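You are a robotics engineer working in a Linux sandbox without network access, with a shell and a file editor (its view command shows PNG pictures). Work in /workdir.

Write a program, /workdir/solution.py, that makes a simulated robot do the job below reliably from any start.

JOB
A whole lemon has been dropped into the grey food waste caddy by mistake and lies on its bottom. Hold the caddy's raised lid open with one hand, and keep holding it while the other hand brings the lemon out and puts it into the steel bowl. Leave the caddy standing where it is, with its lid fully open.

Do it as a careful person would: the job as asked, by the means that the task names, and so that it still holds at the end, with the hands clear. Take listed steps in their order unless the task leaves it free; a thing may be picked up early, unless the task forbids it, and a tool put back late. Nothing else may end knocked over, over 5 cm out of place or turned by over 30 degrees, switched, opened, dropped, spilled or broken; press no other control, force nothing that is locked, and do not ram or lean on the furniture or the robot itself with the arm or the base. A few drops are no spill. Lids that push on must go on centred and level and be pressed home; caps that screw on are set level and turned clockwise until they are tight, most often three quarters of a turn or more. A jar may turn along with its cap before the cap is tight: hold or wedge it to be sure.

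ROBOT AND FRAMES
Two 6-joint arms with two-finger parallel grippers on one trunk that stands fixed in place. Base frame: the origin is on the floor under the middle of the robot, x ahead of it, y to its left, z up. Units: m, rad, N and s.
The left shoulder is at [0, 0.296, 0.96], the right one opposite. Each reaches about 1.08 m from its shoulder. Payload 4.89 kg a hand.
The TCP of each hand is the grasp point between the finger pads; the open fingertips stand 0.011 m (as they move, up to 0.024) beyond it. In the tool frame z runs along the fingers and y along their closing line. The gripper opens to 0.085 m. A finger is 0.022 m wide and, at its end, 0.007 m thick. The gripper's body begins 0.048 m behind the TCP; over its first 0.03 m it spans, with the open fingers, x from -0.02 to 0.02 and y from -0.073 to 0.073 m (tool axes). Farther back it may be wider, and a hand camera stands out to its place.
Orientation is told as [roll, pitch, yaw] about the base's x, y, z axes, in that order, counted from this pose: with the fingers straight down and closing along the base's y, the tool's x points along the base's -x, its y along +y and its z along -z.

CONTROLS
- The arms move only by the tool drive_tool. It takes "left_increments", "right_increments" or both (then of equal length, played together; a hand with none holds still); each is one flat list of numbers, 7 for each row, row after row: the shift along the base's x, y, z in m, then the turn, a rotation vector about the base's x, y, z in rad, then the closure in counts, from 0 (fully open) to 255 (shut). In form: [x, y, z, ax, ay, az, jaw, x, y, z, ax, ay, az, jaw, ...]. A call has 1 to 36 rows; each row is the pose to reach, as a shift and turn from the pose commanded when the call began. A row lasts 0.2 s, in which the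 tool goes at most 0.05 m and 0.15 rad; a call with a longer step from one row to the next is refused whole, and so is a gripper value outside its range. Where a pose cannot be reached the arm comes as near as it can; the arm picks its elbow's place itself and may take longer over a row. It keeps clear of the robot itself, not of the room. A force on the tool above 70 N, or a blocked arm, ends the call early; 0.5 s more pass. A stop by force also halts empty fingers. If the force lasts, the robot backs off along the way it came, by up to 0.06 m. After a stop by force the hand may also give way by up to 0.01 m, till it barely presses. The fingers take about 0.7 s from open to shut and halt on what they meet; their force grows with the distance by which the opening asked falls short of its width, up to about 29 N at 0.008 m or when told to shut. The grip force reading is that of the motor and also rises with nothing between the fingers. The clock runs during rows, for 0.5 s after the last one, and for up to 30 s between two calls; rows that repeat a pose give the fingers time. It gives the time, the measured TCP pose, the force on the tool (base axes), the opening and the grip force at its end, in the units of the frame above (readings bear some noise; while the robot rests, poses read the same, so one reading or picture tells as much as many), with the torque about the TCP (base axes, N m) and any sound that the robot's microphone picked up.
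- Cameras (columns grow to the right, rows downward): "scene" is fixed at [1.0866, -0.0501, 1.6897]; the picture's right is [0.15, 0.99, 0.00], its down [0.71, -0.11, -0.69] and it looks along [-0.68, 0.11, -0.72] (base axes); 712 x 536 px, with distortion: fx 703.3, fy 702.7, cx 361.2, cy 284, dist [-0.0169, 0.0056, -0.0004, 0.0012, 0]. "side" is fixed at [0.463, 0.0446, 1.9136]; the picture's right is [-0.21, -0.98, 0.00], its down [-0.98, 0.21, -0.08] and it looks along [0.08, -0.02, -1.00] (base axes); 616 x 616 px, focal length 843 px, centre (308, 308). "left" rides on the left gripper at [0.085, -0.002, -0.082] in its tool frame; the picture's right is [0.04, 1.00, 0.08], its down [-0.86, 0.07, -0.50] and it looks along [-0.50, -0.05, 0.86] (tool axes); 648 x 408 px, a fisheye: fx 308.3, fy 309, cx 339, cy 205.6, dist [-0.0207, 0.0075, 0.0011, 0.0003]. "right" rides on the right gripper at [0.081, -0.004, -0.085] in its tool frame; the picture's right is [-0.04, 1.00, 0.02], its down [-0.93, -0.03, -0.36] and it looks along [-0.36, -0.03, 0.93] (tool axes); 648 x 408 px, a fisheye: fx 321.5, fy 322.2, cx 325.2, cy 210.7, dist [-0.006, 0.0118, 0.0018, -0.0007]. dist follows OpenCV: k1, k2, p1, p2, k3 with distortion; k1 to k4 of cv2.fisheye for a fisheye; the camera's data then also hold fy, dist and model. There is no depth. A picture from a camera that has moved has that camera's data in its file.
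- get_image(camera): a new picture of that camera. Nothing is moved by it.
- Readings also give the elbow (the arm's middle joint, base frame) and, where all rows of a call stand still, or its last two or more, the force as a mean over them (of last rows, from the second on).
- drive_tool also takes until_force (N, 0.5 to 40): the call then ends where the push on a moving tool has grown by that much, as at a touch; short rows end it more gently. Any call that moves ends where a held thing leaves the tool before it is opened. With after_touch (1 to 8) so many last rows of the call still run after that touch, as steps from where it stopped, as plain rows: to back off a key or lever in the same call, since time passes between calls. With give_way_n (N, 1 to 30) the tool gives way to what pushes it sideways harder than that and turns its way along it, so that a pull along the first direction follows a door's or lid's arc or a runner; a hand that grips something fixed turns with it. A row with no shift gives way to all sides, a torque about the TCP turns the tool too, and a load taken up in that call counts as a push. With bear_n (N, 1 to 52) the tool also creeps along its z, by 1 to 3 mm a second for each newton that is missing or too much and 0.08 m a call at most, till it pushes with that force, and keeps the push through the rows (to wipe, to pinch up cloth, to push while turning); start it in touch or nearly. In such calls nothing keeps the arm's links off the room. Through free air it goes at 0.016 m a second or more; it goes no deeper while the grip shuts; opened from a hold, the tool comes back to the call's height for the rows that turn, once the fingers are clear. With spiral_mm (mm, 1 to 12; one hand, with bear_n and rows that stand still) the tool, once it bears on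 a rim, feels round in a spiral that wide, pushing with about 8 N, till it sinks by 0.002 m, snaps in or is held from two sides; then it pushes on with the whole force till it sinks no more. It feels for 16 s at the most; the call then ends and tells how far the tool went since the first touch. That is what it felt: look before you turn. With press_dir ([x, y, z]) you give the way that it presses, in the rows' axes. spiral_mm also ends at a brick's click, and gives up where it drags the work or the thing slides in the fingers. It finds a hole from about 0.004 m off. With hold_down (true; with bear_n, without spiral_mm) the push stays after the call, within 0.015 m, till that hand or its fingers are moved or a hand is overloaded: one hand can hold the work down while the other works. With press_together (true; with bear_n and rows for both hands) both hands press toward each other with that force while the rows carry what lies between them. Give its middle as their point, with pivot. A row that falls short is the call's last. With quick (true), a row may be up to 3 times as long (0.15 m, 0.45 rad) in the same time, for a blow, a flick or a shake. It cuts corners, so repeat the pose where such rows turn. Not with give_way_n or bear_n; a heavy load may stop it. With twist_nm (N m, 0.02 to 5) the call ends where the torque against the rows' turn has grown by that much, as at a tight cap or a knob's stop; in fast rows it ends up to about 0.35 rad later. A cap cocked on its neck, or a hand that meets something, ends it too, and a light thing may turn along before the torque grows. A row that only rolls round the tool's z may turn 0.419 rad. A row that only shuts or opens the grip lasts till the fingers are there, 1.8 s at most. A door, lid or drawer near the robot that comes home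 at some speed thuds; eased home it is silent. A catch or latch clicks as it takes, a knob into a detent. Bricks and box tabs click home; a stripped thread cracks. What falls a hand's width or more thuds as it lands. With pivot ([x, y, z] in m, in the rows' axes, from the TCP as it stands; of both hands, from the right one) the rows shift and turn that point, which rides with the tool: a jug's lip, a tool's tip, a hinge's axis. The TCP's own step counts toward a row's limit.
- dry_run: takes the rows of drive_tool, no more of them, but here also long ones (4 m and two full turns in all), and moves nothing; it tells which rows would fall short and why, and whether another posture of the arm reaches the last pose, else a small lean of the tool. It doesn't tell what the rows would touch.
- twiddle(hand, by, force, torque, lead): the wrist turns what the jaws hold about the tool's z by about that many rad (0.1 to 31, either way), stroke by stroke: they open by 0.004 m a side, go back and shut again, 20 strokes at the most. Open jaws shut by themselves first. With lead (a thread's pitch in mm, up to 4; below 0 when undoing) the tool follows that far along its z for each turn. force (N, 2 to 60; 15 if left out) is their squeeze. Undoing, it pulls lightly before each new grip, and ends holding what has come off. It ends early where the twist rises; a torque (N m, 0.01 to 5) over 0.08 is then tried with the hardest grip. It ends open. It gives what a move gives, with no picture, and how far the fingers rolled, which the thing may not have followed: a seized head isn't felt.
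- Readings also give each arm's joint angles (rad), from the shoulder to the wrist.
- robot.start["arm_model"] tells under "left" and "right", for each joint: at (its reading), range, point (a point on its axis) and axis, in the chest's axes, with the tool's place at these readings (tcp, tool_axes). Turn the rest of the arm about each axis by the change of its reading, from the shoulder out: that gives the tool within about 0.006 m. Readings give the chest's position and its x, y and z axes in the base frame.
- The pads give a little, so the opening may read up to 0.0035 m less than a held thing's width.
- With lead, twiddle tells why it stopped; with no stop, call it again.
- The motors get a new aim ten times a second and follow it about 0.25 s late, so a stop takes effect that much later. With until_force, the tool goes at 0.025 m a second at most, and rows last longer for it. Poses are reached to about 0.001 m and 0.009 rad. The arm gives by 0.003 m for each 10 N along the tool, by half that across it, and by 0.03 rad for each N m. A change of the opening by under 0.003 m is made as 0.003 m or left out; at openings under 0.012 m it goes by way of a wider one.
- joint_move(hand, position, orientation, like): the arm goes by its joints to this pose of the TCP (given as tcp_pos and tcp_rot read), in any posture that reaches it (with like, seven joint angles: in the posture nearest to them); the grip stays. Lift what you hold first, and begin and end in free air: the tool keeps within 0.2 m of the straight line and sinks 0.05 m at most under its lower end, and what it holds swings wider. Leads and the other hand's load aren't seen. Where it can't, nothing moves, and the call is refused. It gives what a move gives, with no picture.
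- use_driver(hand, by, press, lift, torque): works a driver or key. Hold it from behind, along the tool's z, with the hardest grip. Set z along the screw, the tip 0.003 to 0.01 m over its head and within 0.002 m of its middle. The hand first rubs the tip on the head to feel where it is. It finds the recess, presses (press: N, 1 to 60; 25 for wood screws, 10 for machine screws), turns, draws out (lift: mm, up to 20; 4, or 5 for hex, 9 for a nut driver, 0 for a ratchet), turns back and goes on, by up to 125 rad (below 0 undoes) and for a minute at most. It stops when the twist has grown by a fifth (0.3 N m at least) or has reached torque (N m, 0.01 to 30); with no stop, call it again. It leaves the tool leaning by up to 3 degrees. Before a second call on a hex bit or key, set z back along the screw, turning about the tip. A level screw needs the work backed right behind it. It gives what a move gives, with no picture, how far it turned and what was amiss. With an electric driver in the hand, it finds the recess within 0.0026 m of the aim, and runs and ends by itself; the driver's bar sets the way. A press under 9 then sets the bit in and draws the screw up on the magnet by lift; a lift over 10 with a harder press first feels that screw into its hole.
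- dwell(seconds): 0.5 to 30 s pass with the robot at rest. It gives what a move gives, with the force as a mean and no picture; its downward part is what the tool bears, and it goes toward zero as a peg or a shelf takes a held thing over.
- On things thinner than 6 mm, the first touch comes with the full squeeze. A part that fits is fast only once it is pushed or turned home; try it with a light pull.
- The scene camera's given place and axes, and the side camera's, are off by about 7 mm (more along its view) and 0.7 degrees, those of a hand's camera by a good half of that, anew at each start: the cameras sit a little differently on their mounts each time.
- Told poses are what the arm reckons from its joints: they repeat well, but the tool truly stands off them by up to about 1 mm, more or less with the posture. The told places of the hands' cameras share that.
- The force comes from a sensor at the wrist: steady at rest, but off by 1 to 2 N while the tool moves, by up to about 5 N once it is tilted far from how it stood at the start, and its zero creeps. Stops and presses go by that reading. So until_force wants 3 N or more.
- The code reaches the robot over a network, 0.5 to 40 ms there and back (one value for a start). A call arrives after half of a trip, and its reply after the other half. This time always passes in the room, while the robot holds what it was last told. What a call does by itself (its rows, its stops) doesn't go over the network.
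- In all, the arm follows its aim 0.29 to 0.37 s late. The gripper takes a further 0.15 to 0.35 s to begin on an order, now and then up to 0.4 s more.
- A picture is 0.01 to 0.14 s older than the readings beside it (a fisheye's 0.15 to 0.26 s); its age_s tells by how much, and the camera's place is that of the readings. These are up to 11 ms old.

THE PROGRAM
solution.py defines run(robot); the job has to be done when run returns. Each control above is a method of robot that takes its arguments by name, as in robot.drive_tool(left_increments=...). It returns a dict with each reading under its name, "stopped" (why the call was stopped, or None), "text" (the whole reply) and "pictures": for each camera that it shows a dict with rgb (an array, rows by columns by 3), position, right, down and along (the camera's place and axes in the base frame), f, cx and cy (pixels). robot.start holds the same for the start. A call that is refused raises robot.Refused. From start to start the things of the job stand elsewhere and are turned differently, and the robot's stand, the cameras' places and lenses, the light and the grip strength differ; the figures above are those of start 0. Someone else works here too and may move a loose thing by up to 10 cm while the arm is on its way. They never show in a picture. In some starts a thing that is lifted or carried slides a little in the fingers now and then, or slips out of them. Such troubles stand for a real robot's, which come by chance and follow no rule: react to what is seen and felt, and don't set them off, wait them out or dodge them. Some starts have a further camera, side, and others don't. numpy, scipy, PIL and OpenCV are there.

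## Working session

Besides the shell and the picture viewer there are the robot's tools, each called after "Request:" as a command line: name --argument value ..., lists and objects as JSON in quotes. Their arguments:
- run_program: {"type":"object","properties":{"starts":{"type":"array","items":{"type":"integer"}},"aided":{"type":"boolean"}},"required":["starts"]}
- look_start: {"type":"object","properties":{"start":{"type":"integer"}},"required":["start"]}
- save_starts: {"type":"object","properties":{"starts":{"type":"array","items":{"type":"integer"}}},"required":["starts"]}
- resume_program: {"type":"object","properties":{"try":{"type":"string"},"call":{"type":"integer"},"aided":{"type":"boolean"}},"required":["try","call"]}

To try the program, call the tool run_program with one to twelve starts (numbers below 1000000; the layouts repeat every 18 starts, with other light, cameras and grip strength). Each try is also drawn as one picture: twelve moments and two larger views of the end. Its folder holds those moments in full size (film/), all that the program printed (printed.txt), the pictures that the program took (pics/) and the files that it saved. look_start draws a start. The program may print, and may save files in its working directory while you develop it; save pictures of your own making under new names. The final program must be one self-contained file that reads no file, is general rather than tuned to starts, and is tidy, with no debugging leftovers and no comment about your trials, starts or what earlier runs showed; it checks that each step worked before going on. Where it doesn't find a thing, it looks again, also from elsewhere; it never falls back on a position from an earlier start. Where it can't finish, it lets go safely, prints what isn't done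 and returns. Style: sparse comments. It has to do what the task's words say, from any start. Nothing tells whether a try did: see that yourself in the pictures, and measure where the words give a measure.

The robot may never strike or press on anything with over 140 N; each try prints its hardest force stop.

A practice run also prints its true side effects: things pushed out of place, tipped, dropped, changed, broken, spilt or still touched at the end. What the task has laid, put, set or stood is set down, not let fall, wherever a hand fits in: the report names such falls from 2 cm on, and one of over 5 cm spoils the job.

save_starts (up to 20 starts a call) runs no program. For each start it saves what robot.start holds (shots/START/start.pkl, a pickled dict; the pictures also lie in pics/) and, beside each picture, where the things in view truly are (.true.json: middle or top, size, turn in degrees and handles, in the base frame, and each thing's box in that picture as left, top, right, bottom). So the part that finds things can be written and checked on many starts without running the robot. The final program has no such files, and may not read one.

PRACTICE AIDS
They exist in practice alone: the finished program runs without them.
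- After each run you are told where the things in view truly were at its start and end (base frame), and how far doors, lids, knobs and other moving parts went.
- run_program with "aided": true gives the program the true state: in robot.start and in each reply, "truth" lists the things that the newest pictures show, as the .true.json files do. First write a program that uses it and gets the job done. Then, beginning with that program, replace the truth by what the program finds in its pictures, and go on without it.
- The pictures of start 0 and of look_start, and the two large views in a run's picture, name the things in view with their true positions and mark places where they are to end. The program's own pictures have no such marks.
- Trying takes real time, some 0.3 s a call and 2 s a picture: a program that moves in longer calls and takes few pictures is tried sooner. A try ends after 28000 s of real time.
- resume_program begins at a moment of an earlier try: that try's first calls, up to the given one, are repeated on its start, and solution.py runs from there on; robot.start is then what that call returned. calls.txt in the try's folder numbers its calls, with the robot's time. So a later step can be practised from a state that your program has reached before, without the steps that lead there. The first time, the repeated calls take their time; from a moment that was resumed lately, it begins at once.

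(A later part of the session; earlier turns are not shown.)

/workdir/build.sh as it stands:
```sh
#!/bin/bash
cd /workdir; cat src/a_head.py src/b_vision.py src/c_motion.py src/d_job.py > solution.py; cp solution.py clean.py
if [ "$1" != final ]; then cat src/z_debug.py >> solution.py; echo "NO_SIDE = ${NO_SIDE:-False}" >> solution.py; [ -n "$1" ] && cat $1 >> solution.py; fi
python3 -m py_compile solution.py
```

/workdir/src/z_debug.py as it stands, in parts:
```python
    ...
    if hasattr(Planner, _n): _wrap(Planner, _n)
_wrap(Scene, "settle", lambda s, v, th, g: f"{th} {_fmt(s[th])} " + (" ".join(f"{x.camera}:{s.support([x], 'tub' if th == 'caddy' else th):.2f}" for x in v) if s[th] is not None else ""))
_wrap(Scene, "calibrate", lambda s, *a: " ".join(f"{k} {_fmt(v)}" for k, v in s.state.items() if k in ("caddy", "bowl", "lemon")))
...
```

```bash
cd /workdir && cat src/c_motion.py src/d_job.py
```

```text
# ---------------------------------------------------------------- arms and planning

# Spheres (x, y, z, radius) in the tool frame; a finger's y counts from its pad's face.
HAND_SPHERES = np.vstack([
    grid([0], [0], np.arange(-0.105, -0.28, -0.02), [0.039]),
    grid([0], [-0.02, 0.02], [-0.068], [0.02]),
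    grid([0], [-0.05, 0.05], [-0.08], [0.017]),
    [[0.046, 0, -0.116, 0.007], [0.059, 0, -0.109, 0.007], [0.0785, 0, -0.099, 0.012]],
    grid([0.085], [-0.013, 0.013], [-0.084], [0]),
    grid([0.0945], [-0.013, 0.013], [-0.104], [0]),
    [[-0.0425, 0, -0.095, 0.011]],
    grid([-0.0535], [-0.017, 0.017], [-0.084, -0.119], [0])])
FINGER_SPHERES = np.vstack([
    grid([-0.008, 0.008], [0.004], [0.0075], [0.004]),
    grid([-0.005, 0.005], [0.006], [-0.003, -0.018], [0.007]),
    grid([-0.01, 0.01], [0.0225], [-0.038], [0.008]),
    [[0, 0.008, -0.035, 0.014], [0, 0.014, -0.058, 0.016]]])
LOAD_SPHERE = np.array([[0, 0, 0, 0.042]])


def hand_spheres(opening):
    advance = 0.013 * (1 - (opening / FULL_OPENING) ** 2)
    finger = FINGER_SPHERES + [0, opening / 2, advance, 0]
    return np.vstack([HAND_SPHERES, finger, finger * [1, -1, 1, 1]])


class Arm:
    """Where an arm's links lie for a tool pose, in the posture that the arm starts in."""

    def __init__(self, start, hand):
        model = start["arm_model"][hand]
        chest, axes = np.array(start["chest position"]), np.array(start["chest axes"])
        joints = chest + np.array(model["point"]) @ axes
        normal, wrist_axis = np.array(model["axis"])[[1, 5]] @ axes
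        tcp = chest + np.array(model["tcp"]) @ axes
        along = unit(tcp - joints[6])
        self.base = joints[0]
        self.offsets = (joints[[1, 3, 5]] - self.base) @ normal
        self.upper, self.fore = norm(np.cross(joints[[3, 4]] - joints[[1, 3]], normal))
        self.link = (tcp - joints[5]) @ wrist_axis * np.sign(wrist_axis @ np.cross(along, normal))
        self.tool = (tcp - joints[5]) @ along

    def spheres(self, position, axes, tool_spheres):
        """Sphere centres and radii, and how far each pose lies outside the arm's easy range."""
        along = axes[..., 2]
        wrist = position - self.tool * along
        flat = (wrist - self.base)[..., :2]
        heading = (np.arctan2(flat[..., 1], flat[..., 0])
                   - np.arcsin(np.clip(self.offsets[2] / norm(flat), -1, 1)))
        normal = np.multiply.outer(np.cos(heading), Y) - np.multiply.outer(np.sin(heading), X)
        link = self.link * unit(np.cross(along, normal))
        span = wrist - link - self.base - self.offsets[2] * normal
        length = norm(span)
        ahead = (self.upper ** 2 - self.fore ** 2 + length ** 2) / (2 * length)
        rise = np.sqrt(np.maximum(self.upper ** 2 - ahead ** 2, 0))
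        elbow = ahead[..., None] * unit(span) + rise[..., None] * np.cross(unit(span), normal)
        shoulder, forearm = (self.base + offset * normal for offset in self.offsets[:2])
        side = np.sign(self.offsets[2]) * normal
        rods = [(shoulder, shoulder + elbow, 6, 0.07), (shoulder + elbow, forearm + elbow, 3, 0.075),
                (forearm + elbow, forearm + span, 11, 0.05),
                (forearm + span - 0.025 * side, wrist - link, 5, 0.048),
                (wrist - 1.25 * link, wrist, 4, 0.048)]
        links = np.concatenate([np.linspace(a, b, n, axis=-2) for a, b, n, _ in rods], axis=-2)
        hand = position[..., None, :] + tool_spheres[:, :3] @ np.swapaxes(axes, -1, -2)
        radii = np.concatenate([np.full(n, r) for _, _, n, r in rods] + [tool_spheres[:, 3]])
        strain = np.max([length - 0.97 * (self.upper + self.fore), 0.25 - length,
                         0.2 * (np.abs(dot(along, normal)) - 0.85),
                         0.2 * (dot(axes[..., 0], unit(link)) - 0.85)], axis=0)
        return np.concatenate([links, hand], axis=-2), radii, np.maximum(strain, 0)


def minimise(cost, bounds, rounds, start=None):
    return differential_evolution(cost, bounds, maxiter=rounds, popsize=120 // len(bounds),
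                                  recombination=0.9, mutation=(0.4, 0.9), tol=1e-3, seed=0, x0=start,
                                  polish=False, vectorized=True, updating="deferred").x


class Planner:
    """Plans one arm's moves among the things and the other arm."""

    CLUTTER_HEIGHT = 0.08

    def __init__(self, arm, scene, other_arm):
        self.arm, self.other_arm = arm, other_arm[other_arm[:, 3] > 0.01]
        self.caddy, self.bowl = scene["caddy"], scene["bowl"]
        self.table = self.caddy[2]

    def clearance(self, poses, tool_spheres, travelling):
        centres, radii, strain = self.arm.spheres(*poses, tool_spheres)
        over_table = centres[..., 0] > self.arm.base[0] + 0.25
        floor = self.table + travelling * over_table * self.CLUTTER_HEIGHT
        gaps = np.min([tub_distance(self.caddy, centres, travelling),
                       lid_distance(self.caddy, centres) - 0.01, bail_distance(self.caddy, centres),
                       bowl_distance(self.bowl, centres), centres[..., 2] - floor], axis=0) - radii
        bulky, others = centres[..., radii > 0.01, :], self.other_arm[:, :3]
        squares = dot(bulky, bulky)[..., None] - 2 * bulky @ others.T + dot(others, others)
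        apart = (np.sqrt(np.abs(squares)) - self.other_arm[:, 3]).min(axis=-1) - radii[radii > 0.01]
        room = np.minimum(gaps.min(axis=-1), apart.min(axis=-1) - 0.025)
        return np.where(strain > 0, np.minimum(room, 0) - strain, room)

    def route(self, start, goal, tool_spheres):
        """Poses to pass through on the way to goal, the goal included."""
        def room(path, steps):
            return np.concatenate([self.clearance(blend(a, b, np.linspace(0, 1, steps)),
                                                  tool_spheres, True) for a, b in zip(path, path[1:])])

        def detour(v):
            thirds = zip(*blend(start, goal, [0.25, 0.75]), (v[:6].T, v[6:].T))
            return [start, *((p + d[..., :3], turn(d[..., 3:]) @ a) for p, a, d in thirds), goal]

        def cost(v):
            path = detour(v)
            length = sum(np.hypot(norm(b[0] - a[0]), 0.2 * norm(turn_between(a[1], b[1])))
                         for a, b in zip(path, path[1:]))
            return length + 10 * np.maximum(0.025 - room(path, 8), 0).sum(axis=0)

        straight = room([start, goal], 40)
        least = min(0.02, straight[0], straight[-1]) - 0.002
        if straight.min() >= least:
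            return [goal]
        bounds = 2 * (3 * [(-0.25, 0.25)] + 3 * [(-0.8, 0.8)])
        for rounds in (40, 120):
            path = detour(minimise(cost, bounds, rounds, np.zeros(12)))
            if room(path, 30).min() >= min(least, 0.008):
                return path[1:]
        raise Failure("no clear way for the arm was found")

    def descent(self, low, height, v):
        """Upper and lower pose for (yaw, two leans, the upper pose's level shift)."""
        axes = hand_axes(*v[:3])
        high = low + np.multiply.outer(v[3], X) + np.multiply.outer(v[4], Y)
        high[..., 2] = height
        return (high, axes), (low + 0 * high, axes)

    def pick(self, start, lemon):
        """The grasp that best trades a square hold for room: upper pose, lower pose, room."""
        inside = in_caddy(self.caddy, lemon)
        height = self.table + 0.065 + (self.caddy[4] * CADDY_HEIGHT if inside else self.CLUTTER_HEIGHT)
        middle = np.array([*lemon[:2], self.table + LEMON_REST])
        long_axis = turn(lemon[3] * Z) @ X
        shares = np.linspace(0, 1, 9) ** 0.6

        def room(v):
            return self.clearance(blend(*self.descent(middle, height, v), shares),
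                                  hand_spheres(FULL_OPENING), False).min(axis=0)

        def cost(v):
            axes = hand_axes(*v[:3])
            closing = axes[..., 1]
            skew = np.arcsin(np.abs(closing @ long_axis).clip(0, 1))
            return (1000 * np.maximum(0.011 - room(v), 0) + 5 * skew ** 2
                    + 100 * np.maximum(skew - 1.0, 0) + 100 * closing[..., 2] ** 2
                    + 8 * (v[1] ** 2 + v[2] ** 2) + 100 * (v[3] ** 2 + v[4] ** 2) + 0.3 * v[0] ** 2
                    + 0.4 * norm(turn_between(start[1], axes)))

        sectors = [(-2.6, -1.5), (-1.7, 0.0), (0.0, 1.7), (1.5, 2.6)]
        best = min((minimise(cost, [yaws, *2 * [(-0.45, 0.45)], *2 * [(-0.05, 0.05)]], 35)
                    for yaws in sectors), key=cost)
        return *self.descent(middle, height, best), room(best)

    def place(self, start, offset, long_axis):
        """Upper and lower pose, and the room, for setting down a lemon held like this."""
        middle = self.bowl[:3] + LEMON_REST * Z
        height = self.table + self.CLUTTER_HEIGHT + 0.065

        def poses(v):
            low = middle + np.multiply.outer(v[5], X) + np.multiply.outer(v[6], Y)
            return self.descent(low - hand_axes(*v[:3]) @ offset, height, v)

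        def room(v):
            spheres = hand_spheres(RELEASE_OPENING)
            return self.clearance(blend(*poses(v), np.linspace(0, 1, 6)),
                                  spheres[spheres[:, 2] < -0.01], False).min(axis=0)

        def cost(v):
            axes = hand_axes(*v[:3])
            return (1000 * np.maximum(0.015 - room(v), 0) + 30 * axes[..., 2, 1] ** 2
                    + 8 * (axes[..., 2, :] @ long_axis) ** 2 + 8 * (v[1] ** 2 + v[2] ** 2)
                    + 100 * (v[3] ** 2 + v[4] ** 2) + 5000 * (v[5] ** 2 + v[6] ** 2)
                    + 0.5 * norm(turn_between(start[1], axes)) ** 2)

        best = minimise(cost, [(-2.6, 2.6), *2 * [(-0.8, 0.8)], *2 * [(-0.08, 0.08)],
                               *2 * [(-0.02, 0.02)]], 90)
        return *poses(best), room(best)


class Rig:
    """The robot's controls and its latest readings."""

    def __init__(self, robot):
        self.robot, self.reading = robot, robot.start
        self.arms = {hand: Arm(robot.start, hand) for hand in HANDS}
        self.closure = dict.fromkeys(HANDS, 0)
        self.fixed_cameras = [c for c in robot.start["pictures"] if c not in HANDS]

    def pose(self, hand):
        axes = Rotation.from_euler("xyz", self.reading[hand + "_tcp_rot"]).as_matrix()
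        return np.array(self.reading[hand + "_tcp_pos"]), axes @ FINGERS_DOWN

    def opening(self, hand):
        return self.reading[hand + "_opening"]

    def is_at(self, hand, pose, within=0.004):
        position, axes = self.pose(hand)
        return norm(position - pose[0]) < within and norm(turn_between(axes, pose[1])) < 10 * within

    def holds_lemon(self, hand):
        return self.closure[hand] == 255 and 0.04 < self.opening(hand) < 0.082

    def tool_spheres(self, hand):
        spheres = hand_spheres(self.opening(hand))
        return np.vstack([spheres, LOAD_SPHERE]) if self.holds_lemon(hand) else spheres

    def spheres(self, hand):
        centres, radii, _ = self.arms[hand].spheres(*self.pose(hand), self.tool_spheres(hand))
        return np.column_stack([centres, radii])

    def view(self, camera, picture):
        return View(camera, picture, np.vstack([self.spheres(h) for h in HANDS]) + [0, 0, 0, 0.005])

    def look(self, *cameras):
        return [self.view(c, self.robot.get_image(camera=c)["pictures"][c]) for c in cameras]

    def drive(self, hand, steps, **options):
        rows = np.column_stack([steps, np.full(len(steps), self.closure[hand])])
        self.reading = self.robot.drive_tool(**{hand + "_increments": rows.ravel().tolist()}, **options)
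        return not self.reading["stopped"]

    def follow(self, hand, path, stride=0.04, **options):
        """Moves through the poses, easing in and out. False if the move was stopped."""
        path = [self.pose(hand), *path]
        rows = []
        for start, end in zip(path, path[1:]):
            strides = max(norm(end[0] - start[0]) / stride, norm(turn_between(start[1], end[1])) / 0.13)
            time = np.linspace(0, 1, int(1.5 * strides) + 2)[1:]
            rows += zip(*blend(start, end, time * time * (3 - 2 * time)))
        rows.append(rows[-1])
        for first in range(0, len(rows), 36):
            position, axes = self.pose(hand)
            steps = [[*(p - position), *turn_between(axes, a)] for p, a in rows[first:first + 36]]
            if not self.drive(hand, steps, **options):
                return False
        return True

    def set_opening(self, hand, opening):
        self.closure[hand] = int(round(255 * (1 - opening / FULL_OPENING)))
        self.drive(hand, np.zeros((3, 6)))


# ---------------------------------------------------------------- the job

class Job:
    SURVEY_SPOTS = [(0.58, 0.2), (0.68, 0.16), (0.5, 0.32), (0.72, 0.34)]
    CLOSE_LOOKS = [(1.1, 0.35, 0.0), (0.0, 0.1, -0.5), (0.0, 0.15, 0.2), (-1.5, 0.2, 0.0)]

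    def __init__(self, robot):
        self.rig = Rig(robot)
        self.scene = Scene(robot.start["pictures"])
        self.views = [self.rig.view(*entry) for entry in robot.start["pictures"].items()]
        self.survey_height = robot.start["chest position"][2] + 0.38
        self.holder, self.picker = HANDS
        self.way_out = {}
        self.undone = ["lid held", "lemon in the bowl", "lid left fully open with the hands clear"]

    def planner(self, hand):
        other = HANDS[1 - HANDS.index(hand)]
        return Planner(self.rig.arms[hand], self.scene, self.rig.spheres(other))

    def travel(self, hand, goal):
        """Goes to a pose through free air. False if the lemon left the hand on the way."""
        loaded = self.rig.holds_lemon(hand)
        for _ in range(3):
            path = self.planner(hand).route(self.rig.pose(hand), goal, self.rig.tool_spheres(hand))
            self.rig.follow(hand, path)
            if loaded and not self.still_holds():
                return False
            if self.rig.is_at(hand, goal):
                return True
        raise Failure(f"the {hand} arm did not reach its goal")

    def still_holds(self):
        if self.rig.reading["stopped"]:
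            self.rig.set_opening(self.picker, 0)
        return self.rig.holds_lemon(self.picker)

    def back_out(self, hand):
        """Leaves the caddy, bowl or lid the way that the hand came."""
        for _ in range(3):
            if hand not in self.way_out:
                return
            self.rig.follow(hand, [self.way_out[hand]], stride=0.02)
            if self.rig.is_at(hand, self.way_out[hand]):
                del self.way_out[hand]
                return
        raise Failure(f"the {hand} hand could not be drawn back")

    def overlook(self, target, axes, distance):
        """The pose from which a hand's camera sees target beside the fingers."""
        return target - axes @ [0.08 - 0.25 * distance, 0, distance - 0.08], axes

    def mouth(self):
        caddy = self.scene["caddy"]
        return caddy[:3] + caddy[4] * CADDY_HEIGHT * Z

    def survey(self):
        rig = self.rig
        for x, y in self.SURVEY_SPOTS:
            for hand, side in zip(HANDS, (1, -1)):
                position, axes = rig.pose(hand)
                rig.follow(hand, [(np.array([*position[:2], self.survey_height]), axes),
                                  (np.array([x, side * y, self.survey_height]), FINGERS_DOWN)])
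            self.views += rig.look(*HANDS, *([] if self.views else rig.fixed_cameras))
            if self.scene.discover(self.views):
                if np.cos(self.scene["caddy"][3]) < 0:
                    self.picker, self.holder = HANDS
                return
            self.views = []
        raise Failure("the caddy, the lemon and the bowl were not all found")

    def inspect(self):
        """Looks from several sides, which fixes both the things and the cameras' mounts."""
        rig, scene = self.rig, self.scene
        side = 1 if self.picker == "right" else -1
        self.travel(self.holder, self.overlook(self.mouth() + 0.13 * side * Y,
                                               hand_axes(0.0, 0.0, -0.6), 0.33))
        self.views += rig.look(self.holder)
        self.travel(self.holder, self.overlook(self.mouth() + 0.3 * side * Y,
                                               hand_axes(0.0), 0.35))
        for yaw, lean_x, lean_y in self.CLOSE_LOOKS:
            axes = hand_axes(side * yaw, side * lean_x, lean_y)
            self.travel(self.picker, self.overlook(self.mouth(), axes, 0.24))
            self.views += rig.look(self.picker)
        scene.calibrate(self.views, list(PARTS), (0.012, 0.004, 0))
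        self.travel(self.picker, self.overlook(self.mouth(), hand_axes(-0.8 * side, 0.3 * side), 0.2))

    def find(self, finder, what, *hands):
        """Finds a thing afresh with the hands' cameras, then with all cameras."""
        views = self.rig.look(*hands)
        if finder(views):
            return views
        views += self.rig.look(*(c for c in (*HANDS, *self.rig.fixed_cameras) if c not in hands))
        if finder(views):
            return views
        raise Failure(f"the {what} was lost from sight")

    def lid_grip(self):
        """Poses above and astride the middle of the lid's free edge."""
        caddy = self.scene["caddy"]
        middle, (hinge, outward, _) = lid_frame(caddy)[0], lid_frame(caddy)[1].T
        near = -np.sign(hinge[0]) * hinge
        axes = np.column_stack([near, np.cross(near, outward), -outward]) @ turn(-0.25 * Y)
        edge = middle + caddy[4] * LID_SHAPE[1] * outward
        return (edge + 0.06 * outward, axes), (edge - 0.008 * outward, axes)

    def hold_lid(self):
        rig, hand = self.rig, self.holder
        for _ in range(5):
            self.travel(hand, self.lid_grip()[0])
            self.find(self.scene.find_caddy, "caddy", *HANDS)
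            above, astride = self.lid_grip()
            if not rig.is_at(hand, above, 0.01):
                continue
            self.way_out[hand] = above
            if rig.follow(hand, [above, astride], stride=0.02):
                rig.set_opening(hand, 0.03)
                rig.set_opening(hand, 0)
                if self.holds_lid():
                    return
            self.let_go(hand)
        raise Failure("the lid could not be gripped")

    def holds_lid(self):
        return self.rig.closure[self.holder] == 255 and 0.003 < self.rig.opening(self.holder) < 0.022

    def let_go(self, hand):
        self.rig.set_opening(hand, FULL_OPENING)
        self.back_out(hand)

    def lemon_shift(self, planned):
        """How far the lemon now lies from where a grasp was planned for it."""
        if not self.scene.find_lemon(self.rig.look(self.picker)):
            return np.inf
        change = self.scene["lemon"] - planned
        return max(norm(change[:2]), 0.02 * abs(np.sin(change[3])))

    def reach_lemon(self):
        """Brings the open fingers round the lemon. False if it moved or the hand was stopped."""
        rig, scene, hand = self.rig, self.scene, self.picker
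        caddy, lemon = scene["caddy"], scene["lemon"]
        high, low, room = self.planner(hand).pick(rig.pose(hand), lemon)
        if room < 0.002:
            raise Failure("the hand has no room round the lemon")
        self.travel(hand, high)
        if not scene.find_lemon(self.find(scene.find_caddy, "caddy", hand)):
            self.find(scene.find_lemon, "lemon", *HANDS)
        if max(norm(scene["caddy"][:2] - caddy[:2]), norm(scene["lemon"][:2] - lemon[:2])) > 0.0025:
            return False
        self.way_out[hand] = high
        for goal in (blend(low, high, 0.055 / norm(high[0] - low[0])), low):
            rig.follow(hand, [goal], stride=0.01, until_force=5)
            if not rig.is_at(hand, goal) or self.lemon_shift(lemon) > 0.005:
                self.back_out(hand)
                return False
        return True

    def pick_lemon(self):
        rig, hand = self.rig, self.picker
        if not self.reach_lemon():
            return False
        rig.set_opening(hand, 0)
        if not rig.holds_lemon(hand):
            self.let_go(hand)
            return False
        self.back_out(hand)
        return self.still_holds()

    def hold_on_lemon(self, views):
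        """The held lemon's middle and long axis in the tool frame."""
        position, axes = self.rig.pose(self.picker)
        if not self.scene.find_held_lemon(views, position):
            return np.zeros(3), X
        lemon = self.scene["lemon"]
        return (lemon[:3] - position) @ axes, lemon_axes(lemon)[:, 0] @ axes

    def place_lemon(self):
        rig, scene, hand = self.rig, self.scene, self.picker
        hold = self.hold_on_lemon(rig.look(hand))
        scene.find_bowl(rig.look(self.holder, *rig.fixed_cameras))
        for _ in range(4):
            planned = scene["bowl"]
            high, low, room = self.planner(hand).place(rig.pose(hand), *hold)
            if room < 0.002:
                raise Failure("the arm has no room over the bowl")
            if not self.travel(hand, high):
                return
            hold = self.hold_on_lemon(self.find(scene.find_bowl, "bowl", hand, self.holder)[:1])
            if norm(scene["bowl"][:3] - planned[:3]) < 0.005:
                self.way_out[hand] = high
                rig.follow(hand, [blend(low, high, 0.25)], stride=0.02)
                rig.follow(hand, [(low[0] - 0.008 * Z, low[1])], stride=0.004, until_force=4)
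                rig.set_opening(hand, RELEASE_OPENING)
                self.back_out(hand)
                return
        raise Failure("the bowl did not stay in one place")

    def run(self):
        rig, scene = self.rig, self.scene
        home = {hand: rig.pose(hand) for hand in HANDS}
        self.survey()
        self.inspect()
        self.hold_lid()
        for _ in range(8):
            if self.pick_lemon():
                self.place_lemon()
            rig.set_opening(self.picker, FULL_OPENING)
            self.find(scene.find_lemon, "lemon", *HANDS)
            if in_bowl(scene["bowl"], scene["lemon"]):
                break
        self.travel(self.picker, home[self.picker])
        self.let_go(self.holder)
        self.find(scene.find_caddy, "caddy", *HANDS)
        self.travel(self.holder, home[self.holder])


def run(robot):
    try:
        Job(robot).run()
    except Failure as failure:
        print("Not done:", failure)
```

```bash
cd /workdir && sed -i 's/lambda s, v, th, g: f"{th}/lambda s, v, th, *g: f"{th}/' src/z_debug.py && ./build.sh && cat summ.py && python3 summ.py 006; cut -c1-230 runs/006_start5/log.txt | head -120
```

```text
import sys,glob,pickle,numpy as np,re
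from dev import *
for d in sorted(sum((glob.glob(f'/workdir/runs/{a}_start*') for a in sys.argv[1:]),[]),key=lambda d:int(d.split('start')[1])):
    try: L=pickle.load(open(d+'/log.pkl','rb'))
    except Exception as e: print(d,'no log');continue
    T={};ev=[];first={};lid=[];hold=[]
    for i,(nm,k,r) in enumerate(L):
        if nm in('drive_tool','start'): last=r
        if nm=='drive_tool':
            if 'right_increments' in k: jaw=k['right_increments'][-1]
            if r['stopped'] and 'changed by as much' not in r['stopped']: ev.append(f"{i}:STOP {r['stopped'][11:90]}")
            elif r['stopped'] and jaw!=255: ev.append(f"{i}:touch")
        held=i>3 and jaw==255 and last['right_opening']>.04
        for t in r.get('truth') or []:
            n=t['name'];c=np.array(t['centre']);first.setdefault(n,c)
            if n=='food waste caddy lid': lid.append(t['now'])
            if n=='lemon' and held and nm=='drive_tool':
                R=Ro.from_euler('xyz',last['right_tcp_rot']).as_matrix()@R0
                hold.append('%d,%d,%d/%.1f'%(*np.round((c-last['right_tcp_pos'])@R*1000),last['right_opening']*1000))
            if n in('lemon','steel scraps bowl','food waste caddy') and n in T and np.linalg.norm(c-T[n])>(.006 if n=='lemon' else .003) and not(n=='lemon' and held):
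                ev.append(f"{i}:{n[-5:]}{np.round((c-T[n])*1000).astype(int).tolist()}".replace(' ',''))
            T[n]=c
    mv=lambda n:round(np.linalg.norm(T[n]-first[n])*1000) if n in T else None
    print(d.split('/')[-1],'t',last['time_s'],'caddy',mv('food waste caddy'),'bowl',mv('steel scraps bowl'),'lid',lid and (min(lid),lid[-1]),'L-B',T and np.round((T['lemon']-T['steel scraps bowl'])*1000),'|',' '.join(hold[:2]+hold[-2:-1]),'|',*ev,open(d+'/printed.txt').read().strip()[-200:])
006_start0 t 69.7 caddy 1 bowl 0 lid (107.5, 107.6) L-B [  24. -390.  201.] | -4,2,1/62.4 -4,1,1/60.0 -4,2,1/62.4 | .1f}s ->", _fmt(r), extra(self, *a) if extra else "")
                                                               ~~~~~^^^^^^^^^^
TypeError: <lambda>() takes 4 positional arguments but 5 were given
006_start1 t 97.0 caddy 2 bowl 0 lid (108.0, 108.0) L-B [  63. -441.  207.] | 3,1,3/59.1 3,1,2/58.8 3,1,3/59.1 | 23:lemon[-12,-6,0] .1f}s ->", _fmt(r), extra(self, *a) if extra else "")
                                                               ~~~~~^^^^^^^^^^
TypeError: <lambda>() takes 4 positional arguments but 5 were given
006_start2 t 160.8 caddy 2 bowl 0 lid (107.4, 107.5) L-B [  34. -385.  230.] | 5,0,0/51.6 5,-1,0/51.6 5,0,0/51.6 | 55:lemon[-13,-6,0] .1f}s ->", _fmt(r), extra(self, *a) if extra else "")
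                                                               ~~~~~^^^^^^^^^^
TypeError: <lambda>() takes 4 positional arguments but 5 were given
006_start3 t 92.4 caddy 1 bowl 0 lid (107.9, 108.0) L-B [ 103. -337.  228.] | 3,-1,0/51.2 3,-1,1/50.8 3,-1,0/51.2 | 27:lemon[-11,-9,1] .1f}s ->", _fmt(r), extra(self, *a) if extra else "")
                                                               ~~~~~^^^^^^^^^^
TypeError: <lambda>() takes 4 positional arguments but 5 were given
006_start4 t 115.1 caddy 0 bowl 0 lid (107.6, 107.7) L-B [  47. -483.  211.] | 4,2,1/59.6 4,2,2/59.6 4,2,1/59.6 | 37:lemon[-9,-6,0] .1f}s ->", _fmt(r), extra(self, *a) if extra else "")
                                                               ~~~~~^^^^^^^^^^
TypeError: <lambda>() takes 4 positional arguments but 5 were given
006_start5 t 230.4 caddy 2 bowl 0 lid (107.6, 108.0) L-B [   4. -361.   -3.] |  | 23:lemon[-8,-4,0] 
    TRUE caddy lid [0.654, -0.101, 1.131] 108.0
    TRUE lemon [0.639, -0.233, 0.879] -97.0 0 [0.851, 0.908]
    TRUE raps bowl [0.627, 0.126, 0.883] -88.0 0 [0.847, 0.919]
1 3.0 left 11 [0.5805, 0.2002, 1.3395] jaw 0.0 0.0851 F [-0.3, -0.2, 0.6] [0.0, 0.0, -0.1] 
2 6.0 right 12 [0.58, -0.2001, 1.3404] jaw 0.0 0.0851 F [-0.4, -0.1, 0.0] [-0.5, -0.5, 0.2] 
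    TRUE ste caddy [0.639, -0.233, 0.943] -7.0 0 [0.847, 1.038]
  calibrate 0.4s -> None caddy [0.638, -0.2357, 0.8466, -0.1167, 1.0047, 1.8874]
  settle 0.1s -> True lemon [0.6377, -0.2398, 0.8798, 1.4842, 0.9974, 0.0006] scene:0.89 right:0.00 left:0.00 side:0.91 left:0.00 right:0.93
  settle 0.2s -> True bowl [0.6269, 0.1221, 0.8441, 0.998] scene:0.92 right:0.95 left:0.94 side:0.94 left:0.95 right:0.94
  route 0.0s -> (([0.4948, -0.1057, 1.243] R[0, -34, 0])) 
5 13.2 left 14 [0.4948, -0.1056, 1.2428] jaw 0.0 0.0851 F [-2.2, 0.1, 1.3] [-0.2, -0.3, 0.3] 
  route 0.0s -> (([0.6305, 0.0643, 1.308] R[0, 0, 0])) 
7 15.9 left 10 [0.63, 0.0644, 1.3087] jaw 0.0 0.0851 F [-0.4, -0.1, -0.2] [-0.2, -0.4, 0.1] 
  route 0.0s -> (([0.6471, -0.2738, 1.1944] R[9, -18, 62])) 
8 19.5 right 15 [0.6469, -0.2738, 1.1941] jaw 0.0 0.0851 F [-0.2, 0.1, 0.4] [-0.1, -1.9, 0.7] 
  route 0.0s -> (([0.579, -0.2515, 1.1872] R[6, -29, -2])) 
10 23.2 right 15 [0.5789, -0.2513, 1.1875] jaw 0.0 0.0851 F [-0.1, -0.1, 0.2] [1.9, 0.8, 1.7] 
  route 0.0s -> (([0.6893, -0.2591, 1.1891] R[9, 11, 1])) 
12 26.0 right 10 [0.6893, -0.2593, 1.1883] jaw 0.0 0.0851 F [-0.3, -0.1, 0.3] [-0.8, -1.5, -0.1] 
  route 0.0s -> (([0.6394, -0.287, 1.1909] R[1, 11, -86])) 
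14 30.5 right 19 [0.6396, -0.2872, 1.1912] jaw 0.0 0.0851 F [-0.1, 0.2, 0.3] [-0.1, -0.6, 0.5] 
  calibrate 1.1s -> None caddy [0.6374, -0.2327, 0.8463, -0.1137, 1.0061, 1.8869] lemon [0.6367, -0.2369, 0.8815, 1.4987, 0.9862, 0.0019] bowl [0.6255, 0.125, 0.8461, 0.9983]
  route 0.0s -> (([0.6583, -0.2887, 1.1463] R[12, 12, -45])) 
16 34.3 right 10 [0.6585, -0.2885, 1.1466] jaw 0.0 0.0851 F [-0.2, 0.2, 0.1] [-0.2, -1.3, 0.9] 
  route 0.0s -> (([0.6578, -0.0542, 1.2747] R[-19, -14, -2])) 
17 36.2 left 6 [0.6579, -0.0547, 1.2746] jaw 0.0 0.0851 F [-1.1, -0.1, 0.8] [0.0, -1.5, 0.6] 
  settle 0.1s -> True caddy [0.6379, -0.2327, 0.8464, -0.1124, 1.0061, 1.8889] left:0.74 right:0.91
20 38.6 left 8 [0.656, -0.0742, 1.2095] jaw 0.0 0.0851 F [-1.4, -0.3, 0.9] [-0.1, -1.6, 0.6] 
21 40.7 left 3 [0.6559, -0.0743, 1.2098] jaw 165.0 0.03 F [-1.3, -0.2, 1.2] [-0.1, -1.8, 0.9] 
22 42.6 left 3 [0.6558, -0.0743, 1.2098] jaw 255.0 0.0122 F [-1.3, -0.4, 2.0] [-0.1, -1.5, 0.9] 
    TRUE lemon [0.639, -0.233, 0.88] -97.0 0 [0.851, 0.908]
  pick 4.8s -> (([0.6373, -0.2363, 1.103] R[0, 7, -70]) ([0.6367, -0.2369, 0.8794] R[0, 7, -70]) 0.0110) 
  route 0.0s -> (([0.6373, -0.2363, 1.103] R[0, 7, -70])) 
23 49.4 right 7 [0.6373, -0.2357, 1.103] jaw 0.0 0.0851 F [-0.9, 0.4, 2.0] [-0.2, -1.2, 0.6] 
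    TRUE caddy lid [0.654, -0.1, 1.131] 108.0
    TRUE lemon [0.631, -0.237, 0.88] -93.0 18 [0.838, 0.922]
    TRUE ste caddy [0.639, -0.232, 0.943] -7.0 0 [0.847, 1.038]
  settle 0.1s -> True caddy [0.6374, -0.2317, 0.8464, -0.1136, 1.0061, 1.8889] right:0.88
  settle 0.0s -> True lemon [0.6299, -0.2413, 0.8795, 1.4483, 0.9896, 0.0002] right:0.87
25 50.9 right 3 [0.6373, -0.2358, 1.103] jaw 0.0 0.0851 F [-0.9, 0.5, 1.7] [-0.2, -0.8, 0.3] 
  settle 0.1s -> True lemon [0.6299, -0.2415, 0.8795, 1.4326, 0.9916, 0.0002] left:0.41 right:0.87
  pick 5.2s -> (([0.63, -0.2412, 1.103] R[0, 4, -69]) ([0.6299, -0.2415, 0.8794] R[0, 4, -69]) 0.0110) 
  route 0.0s -> (([0.63, -0.2412, 1.103] R[0, 4, -69])) 
28 57.3 right 2 [0.6297, -0.2418, 1.103] jaw 0.0 0.0851 F [-0.5, 0.5, 1.2] [0.1, -0.5, 0.0] 
    TRUE caddy lid [0.654, -0.1, 1.131] 107.9
  settle 0.1s -> True caddy [0.6377, -0.2308, 0.8464, -0.1144, 1.0061, 1.8889] right:0.89
  settle 0.0s -> True lemon [0.6303, -0.2401, 0.8795, 1.4331, 0.9932, 0.0001] right:0.87
30 65.8 right 27 [0.6301, -0.2411, 0.9342] jaw 0.0 0.0851 F [-1.0, 1.0, 1.8] [-0.3, -0.4, 0.8] 
    TRUE caddy lid [0.654, -0.1, 1.131] 107.8
    TRUE lemon [0.631, -0.236, 0.88] -93.0 18 [0.838, 0.922]
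    TRUE ste caddy [0.639, -0.231, 0.943] -7.0 0 [0.847, 1.038]
  settle 0.0s -> True lemon [0.6302, -0.2381, 0.8796, 1.4806, 0.9963, 0.0005] right:0.79
32 69.2 right 10 [0.6299, -0.2416, 0.8794] jaw 0.0 0.0851 F [-0.8, 1.0, 1.9] [-0.1, -0.4, 1.2] 
  settle 0.1s -> False lemon [0.6302, -0.2381, 0.8796, 1.4806, 0.9963, 0.0005] right:0.62
34 73.6 right 18 [0.6295, -0.2411, 1.1032] jaw 0.0 0.0851 F [-0.6, 0.8, 2.2] [-0.5, -0.6, -0.1] 
35 74.9 right 3 [0.6295, -0.2411, 1.1031] jaw 0.0 0.0851 F [-0.9, 0.7, 1.3] [-0.1, -0.6, 0.0] 
  settle 0.1s -> False lemon [0.6302, -0.2381, 0.8796, 1.4806, 0.9963, 0.0005] left:0.34 right:0.89
  settle 0.1s -> True lemon [0.6299, -0.2396, 0.8798, 1.4614, 0.9984, 0.0003] left:0.36 right:0.87 scene:0.87 side:0.86
  pick 4.7s -> (([0.6305, -0.2399, 1.1031] R[0, 4, -70]) ([0.6299, -0.2396, 0.8794] R[0, 4, -70]) 0.0110) 
  route 0.0s -> (([0.6305, -0.2399, 1.1031] R[0, 4, -70])) 
40 81.1 right 2 [0.6308, -0.2401, 1.1032] jaw 0.0 0.0851 F [-0.6, 1.5, 2.9] [-0.4, -1.1, 0.0] 
    TRUE caddy lid [0.654, -0.1, 1.131] 107.7
  settle 0.1s -> True caddy [0.6378, -0.2306, 0.8464, -0.1145, 1.0061, 1.8889] right:0.90
  settle 0.0s -> True lemon [0.63, -0.2392, 0.8795, 1.4728, 1.0016, 0.0002] right:0.88
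42 89.6 right 27 [0.6302, -0.2399, 0.9345] jaw 0.0 0.0851 F [-1.1, 0.8, 1.5] [0.1, -0.5, 0.8] 
  settle 0.0s -> True lemon [0.6301, -0.2379, 0.8795, 1.4639, 1.0018, 0.0002] right:0.79
44 93.0 right 10 [0.6298, -0.2394, 0.8794] jaw 0.0 0.0851 F [-0.6, 1.3, 3.0] [-0.3, -0.9, 0.3] 
  settle 0.1s -> False lemon [0.6301, -0.2379, 0.8795, 1.4639, 1.0018, 0.0002] right:0.57
46 97.5 right 18 [0.6306, -0.2398, 1.1025] jaw 0.0 0.0851 F [-0.5, 1.4, 2.7] [-0.3, -0.9, -0.4] 
47 98.7 right 3 [0.6306, -0.2398, 1.1025] jaw 0.0 0.0851 F [-0.9, 1.2, 2.0] [-0.1, -0.9, -0.5] 
  settle 0.1s -> False lemon [0.6301, -0.2379, 0.8795, 1.4639, 1.0018, 0.0002] left:0.33 right:0.89
  settle 0.1s -> True lemon [0.6299, -0.2393, 0.8798, 1.4629, 1.0027, 0.0004] left:0.35 right:0.88 scene:0.87 side:0.87
  pick 5.5s -> (([0.6306, -0.2399, 1.1031] R[0, 4, -70]) ([0.6299, -0.2393, 0.8794] R[0, 4, -70]) 0.0110) 
  route 0.0s -> (([0.6306, -0.2399, 1.1031] R[0, 4, -70])) 
52 105.7 right 2 [0.6307, -0.2395, 1.1035] jaw 0.0 0.0851 F [-0.7, 1.2, 2.5] [0.0, -1.1, -0.4] 
  settle 0.1s -> True caddy [0.6375, -0.2308, 0.8465, -0.1136, 1.0061, 1.8889] right:0.91
  settle 0.0s -> True lemon [0.6296, -0.2392, 0.8795, 1.4757, 1.004, 0.0002] right:0.88
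54 114.2 right 27 [0.6303, -0.2393, 0.9344] jaw 0.0 0.0851 F [-0.7, 1.3, 2.3] [0.2, -0.7, 0.3] 
  settle 0.0s -> True lemon [0.6302, -0.2379, 0.8794, 1.4851, 1.003, 0.0001] right:0.80
56 117.6 right 10 [0.6293, -0.2396, 0.8797] jaw 0.0 0.0851 F [-1.1, 1.1, 1.8] [0.2, -0.9, 0.4] 
  settle 0.1s -> False lemon [0.6302, -0.2379, 0.8794, 1.4851, 1.003, 0.0001] right:0.54
58 122.0 right 18 [0.6304, -0.2399, 1.1031] jaw 0.0 0.0851 F [-0.8, 1.1, 1.4] [0.1, -1.0, -0.1] 
59 123.3 right 3 [0.6304, -0.2399, 1.103] jaw 0.0 0.0851 F [-0.7, 1.4, 2.7] [-0.1, -1.2, -0.4] 
  settle 0.1s -> False lemon [0.6302, -0.2379, 0.8794, 1.4851, 1.003, 0.0001] left:0.35 right:0.89
  settle 0.1s -> True lemon [0.6299, -0.239, 0.8798, 1.4635, 1.004, 0.0004] left:0.38 right:0.88 scene:0.87 side:0.87
  pick 4.9s -> (([0.6291, -0.2401, 1.1031] R[0, 5, -70]) ([0.6299, -0.239, 0.8795] R[0, 5, -70]) 0.0110) 
  route 0.0s -> (([0.6291, -0.2401, 1.1031] R[0, 5, -70])) 
64 129.6 right 2 [0.6293, -0.2397, 1.1029] jaw 0.0 0.0851 F [-0.3, 1.6, 2.4] [-0.1, -1.0, 0.1] 
  settle 0.1s -> True caddy [0.6379, -0.2306, 0.8465, -0.1132, 1.0061, 1.8889] right:0.90
  settle 0.0s -> True lemon [0.6299, -0.239, 0.8795, 1.4816, 1.0057, 0.0002] right:0.88
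66 138.1 right 27 [0.6296, -0.2395, 0.9349] jaw 0.0 0.0851 F [-1.1, 1.0, 1.1] [-0.2, -0.8, 0.8] 
    TRUE ste caddy [0.639, -0.231, 0.943] -6.0 0 [0.847, 1.038]
  settle 0.0s -> True lemon [0.6304, -0.2381, 0.8793, 1.4841, 1.0033, 0.0] right:0.80
68 141.5 right 10 [0.6297, -0.2395, 0.8793] jaw 0.0 0.0851 F [-0.6, 1.2, 2.1] [-0.4, -0.7, 0.4] 
  settle 0.1s -> False lemon [0.6304, -0.2381, 0.8793, 1.4841, 1.0033, 0.0] right:0.52
70 145.9 right 18 [0.6295, -0.2393, 1.1028] jaw 0.0 0.0851 F [-0.8, 1.3, 1.5] [-0.5, -0.7, -0.1] 
71 147.2 right 3 [0.6295, -0.2393, 1.1027] jaw 0.0 0.0851 F [-0.8, 1.4, 1.3] [-0.4, -0.6, 0.0] 
  settle 0.1s -> False lemon [0.6304, -0.2381, 0.8793, 1.4841, 1.0033, 0.0] left:0.35 right:0.89
  settle 0.1s -> True lemon [0.6299, -0.239, 0.8798, 1.4699, 1.0044, 0.0005] left:0.36 right:0.89 scene:0.88 side:0.87
  pick 5.0s -> (([0.6304, -0.2397, 1.1032] R[0, 5, -70]) ([0.6299, -0.239, 0.8795] R[0, 5, -70]) 0.0110) 
  route 0.0s -> (([0.6304, -0.2397, 1.1032] R[0, 5, -70])) 
76 153.8 right 2 [0.6304, -0.2398, 1.1037] jaw 0.0 0.0851 F [-0.6, 1.7, 1.8] [-0.3, -0.9, 0.1] 
  settle 0.1s -> True caddy [0.6378, -0.2305, 0.8465, -0.1134, 1.0061, 1.8889] right:0.91
  settle 0.0s -> True lemon [0.6299, -0.2388, 0.8795, 1.4706, 1.005, 0.0001] right:0.88
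78 162.3 right 27 [0.6306, -0.2396, 0.9345] jaw 0.0 0.0851 F [-0.3, 1.7, 1.8] [-0.6, -1.1, 0.9] 
  settle 0.0s -> True lemon [0.6305, -0.2378, 0.8794, 1.4854, 1.0032, -0.0] right:0.80
80 165.7 right 10 [0.6298, -0.2391, 0.8789] jaw 0.0 0.0851 F [-1.1, 1.3, 1.2] [0.0, -0.9, 0.4] 
  settle 0.1s -> False lemon [0.6305, -0.2378, 0.8794, 1.4854, 1.0032, -0.0] right:0.55
82 170.1 right 18 [0.6303, -0.24, 1.1036] jaw 0.0 0.0851 F [-0.7, 1.2, 1.2] [-0.2, -0.6, -0.1] 
83 171.4 right 3 [0.6304, -0.24, 1.1036] jaw 0.0 0.0851 F [-0.6, 1.4, 1.9] [-0.4, -0.4, -0.1] 
  settle 0.1s -> False lemon [0.6305, -0.2378, 0.8794, 1.4854, 1.0032, -0.0] left:0.34 right:0.89
  settle 0.1s -> True lemon [0.6299, -0.2388, 0.8798, 1.4666, 1.0042, 0.0005] left:0.35 right:0.88 scene:0.87 side:0.88
  pick 4.5s -> (([0.6288, -0.2383, 1.1032] R[0, 5, -70]) ([0.6299, -0.2388, 0.8795] R[0, 5, -70]) 0.0110) 
  route 0.0s -> (([0.6288, -0.2383, 1.1032] R[0, 5, -70])) 
88 177.3 right 2 [0.6285, -0.238, 1.1026] jaw 0.0 0.0851 F [-0.7, 1.4, 1.9] [-0.3, -0.6, 0.1] 
  settle 0.1s -> True caddy [0.6377, -0.2303, 0.8465, -0.1122, 1.0061, 1.8889] right:0.90
  settle 0.0s -> True lemon [0.6298, -0.2386, 0.8795, 1.4832, 1.0054, 0.0002] right:0.88
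90 185.8 right 27 [0.6297, -0.2385, 0.9352] jaw 0.0 0.0851 F [-0.4, 1.2, 2.1] [0.1, -0.6, 1.2] 
  settle 0.0s -> True lemon [0.6301, -0.2377, 0.8793, 1.4643, 1.0031, -0.0] right:0.79
92 189.2 right 10 [0.6297, -0.2389, 0.8794] jaw 0.0 0.0851 F [-0.3, 1.5, 2.0] [-0.4, -0.6, 0.2] 
```

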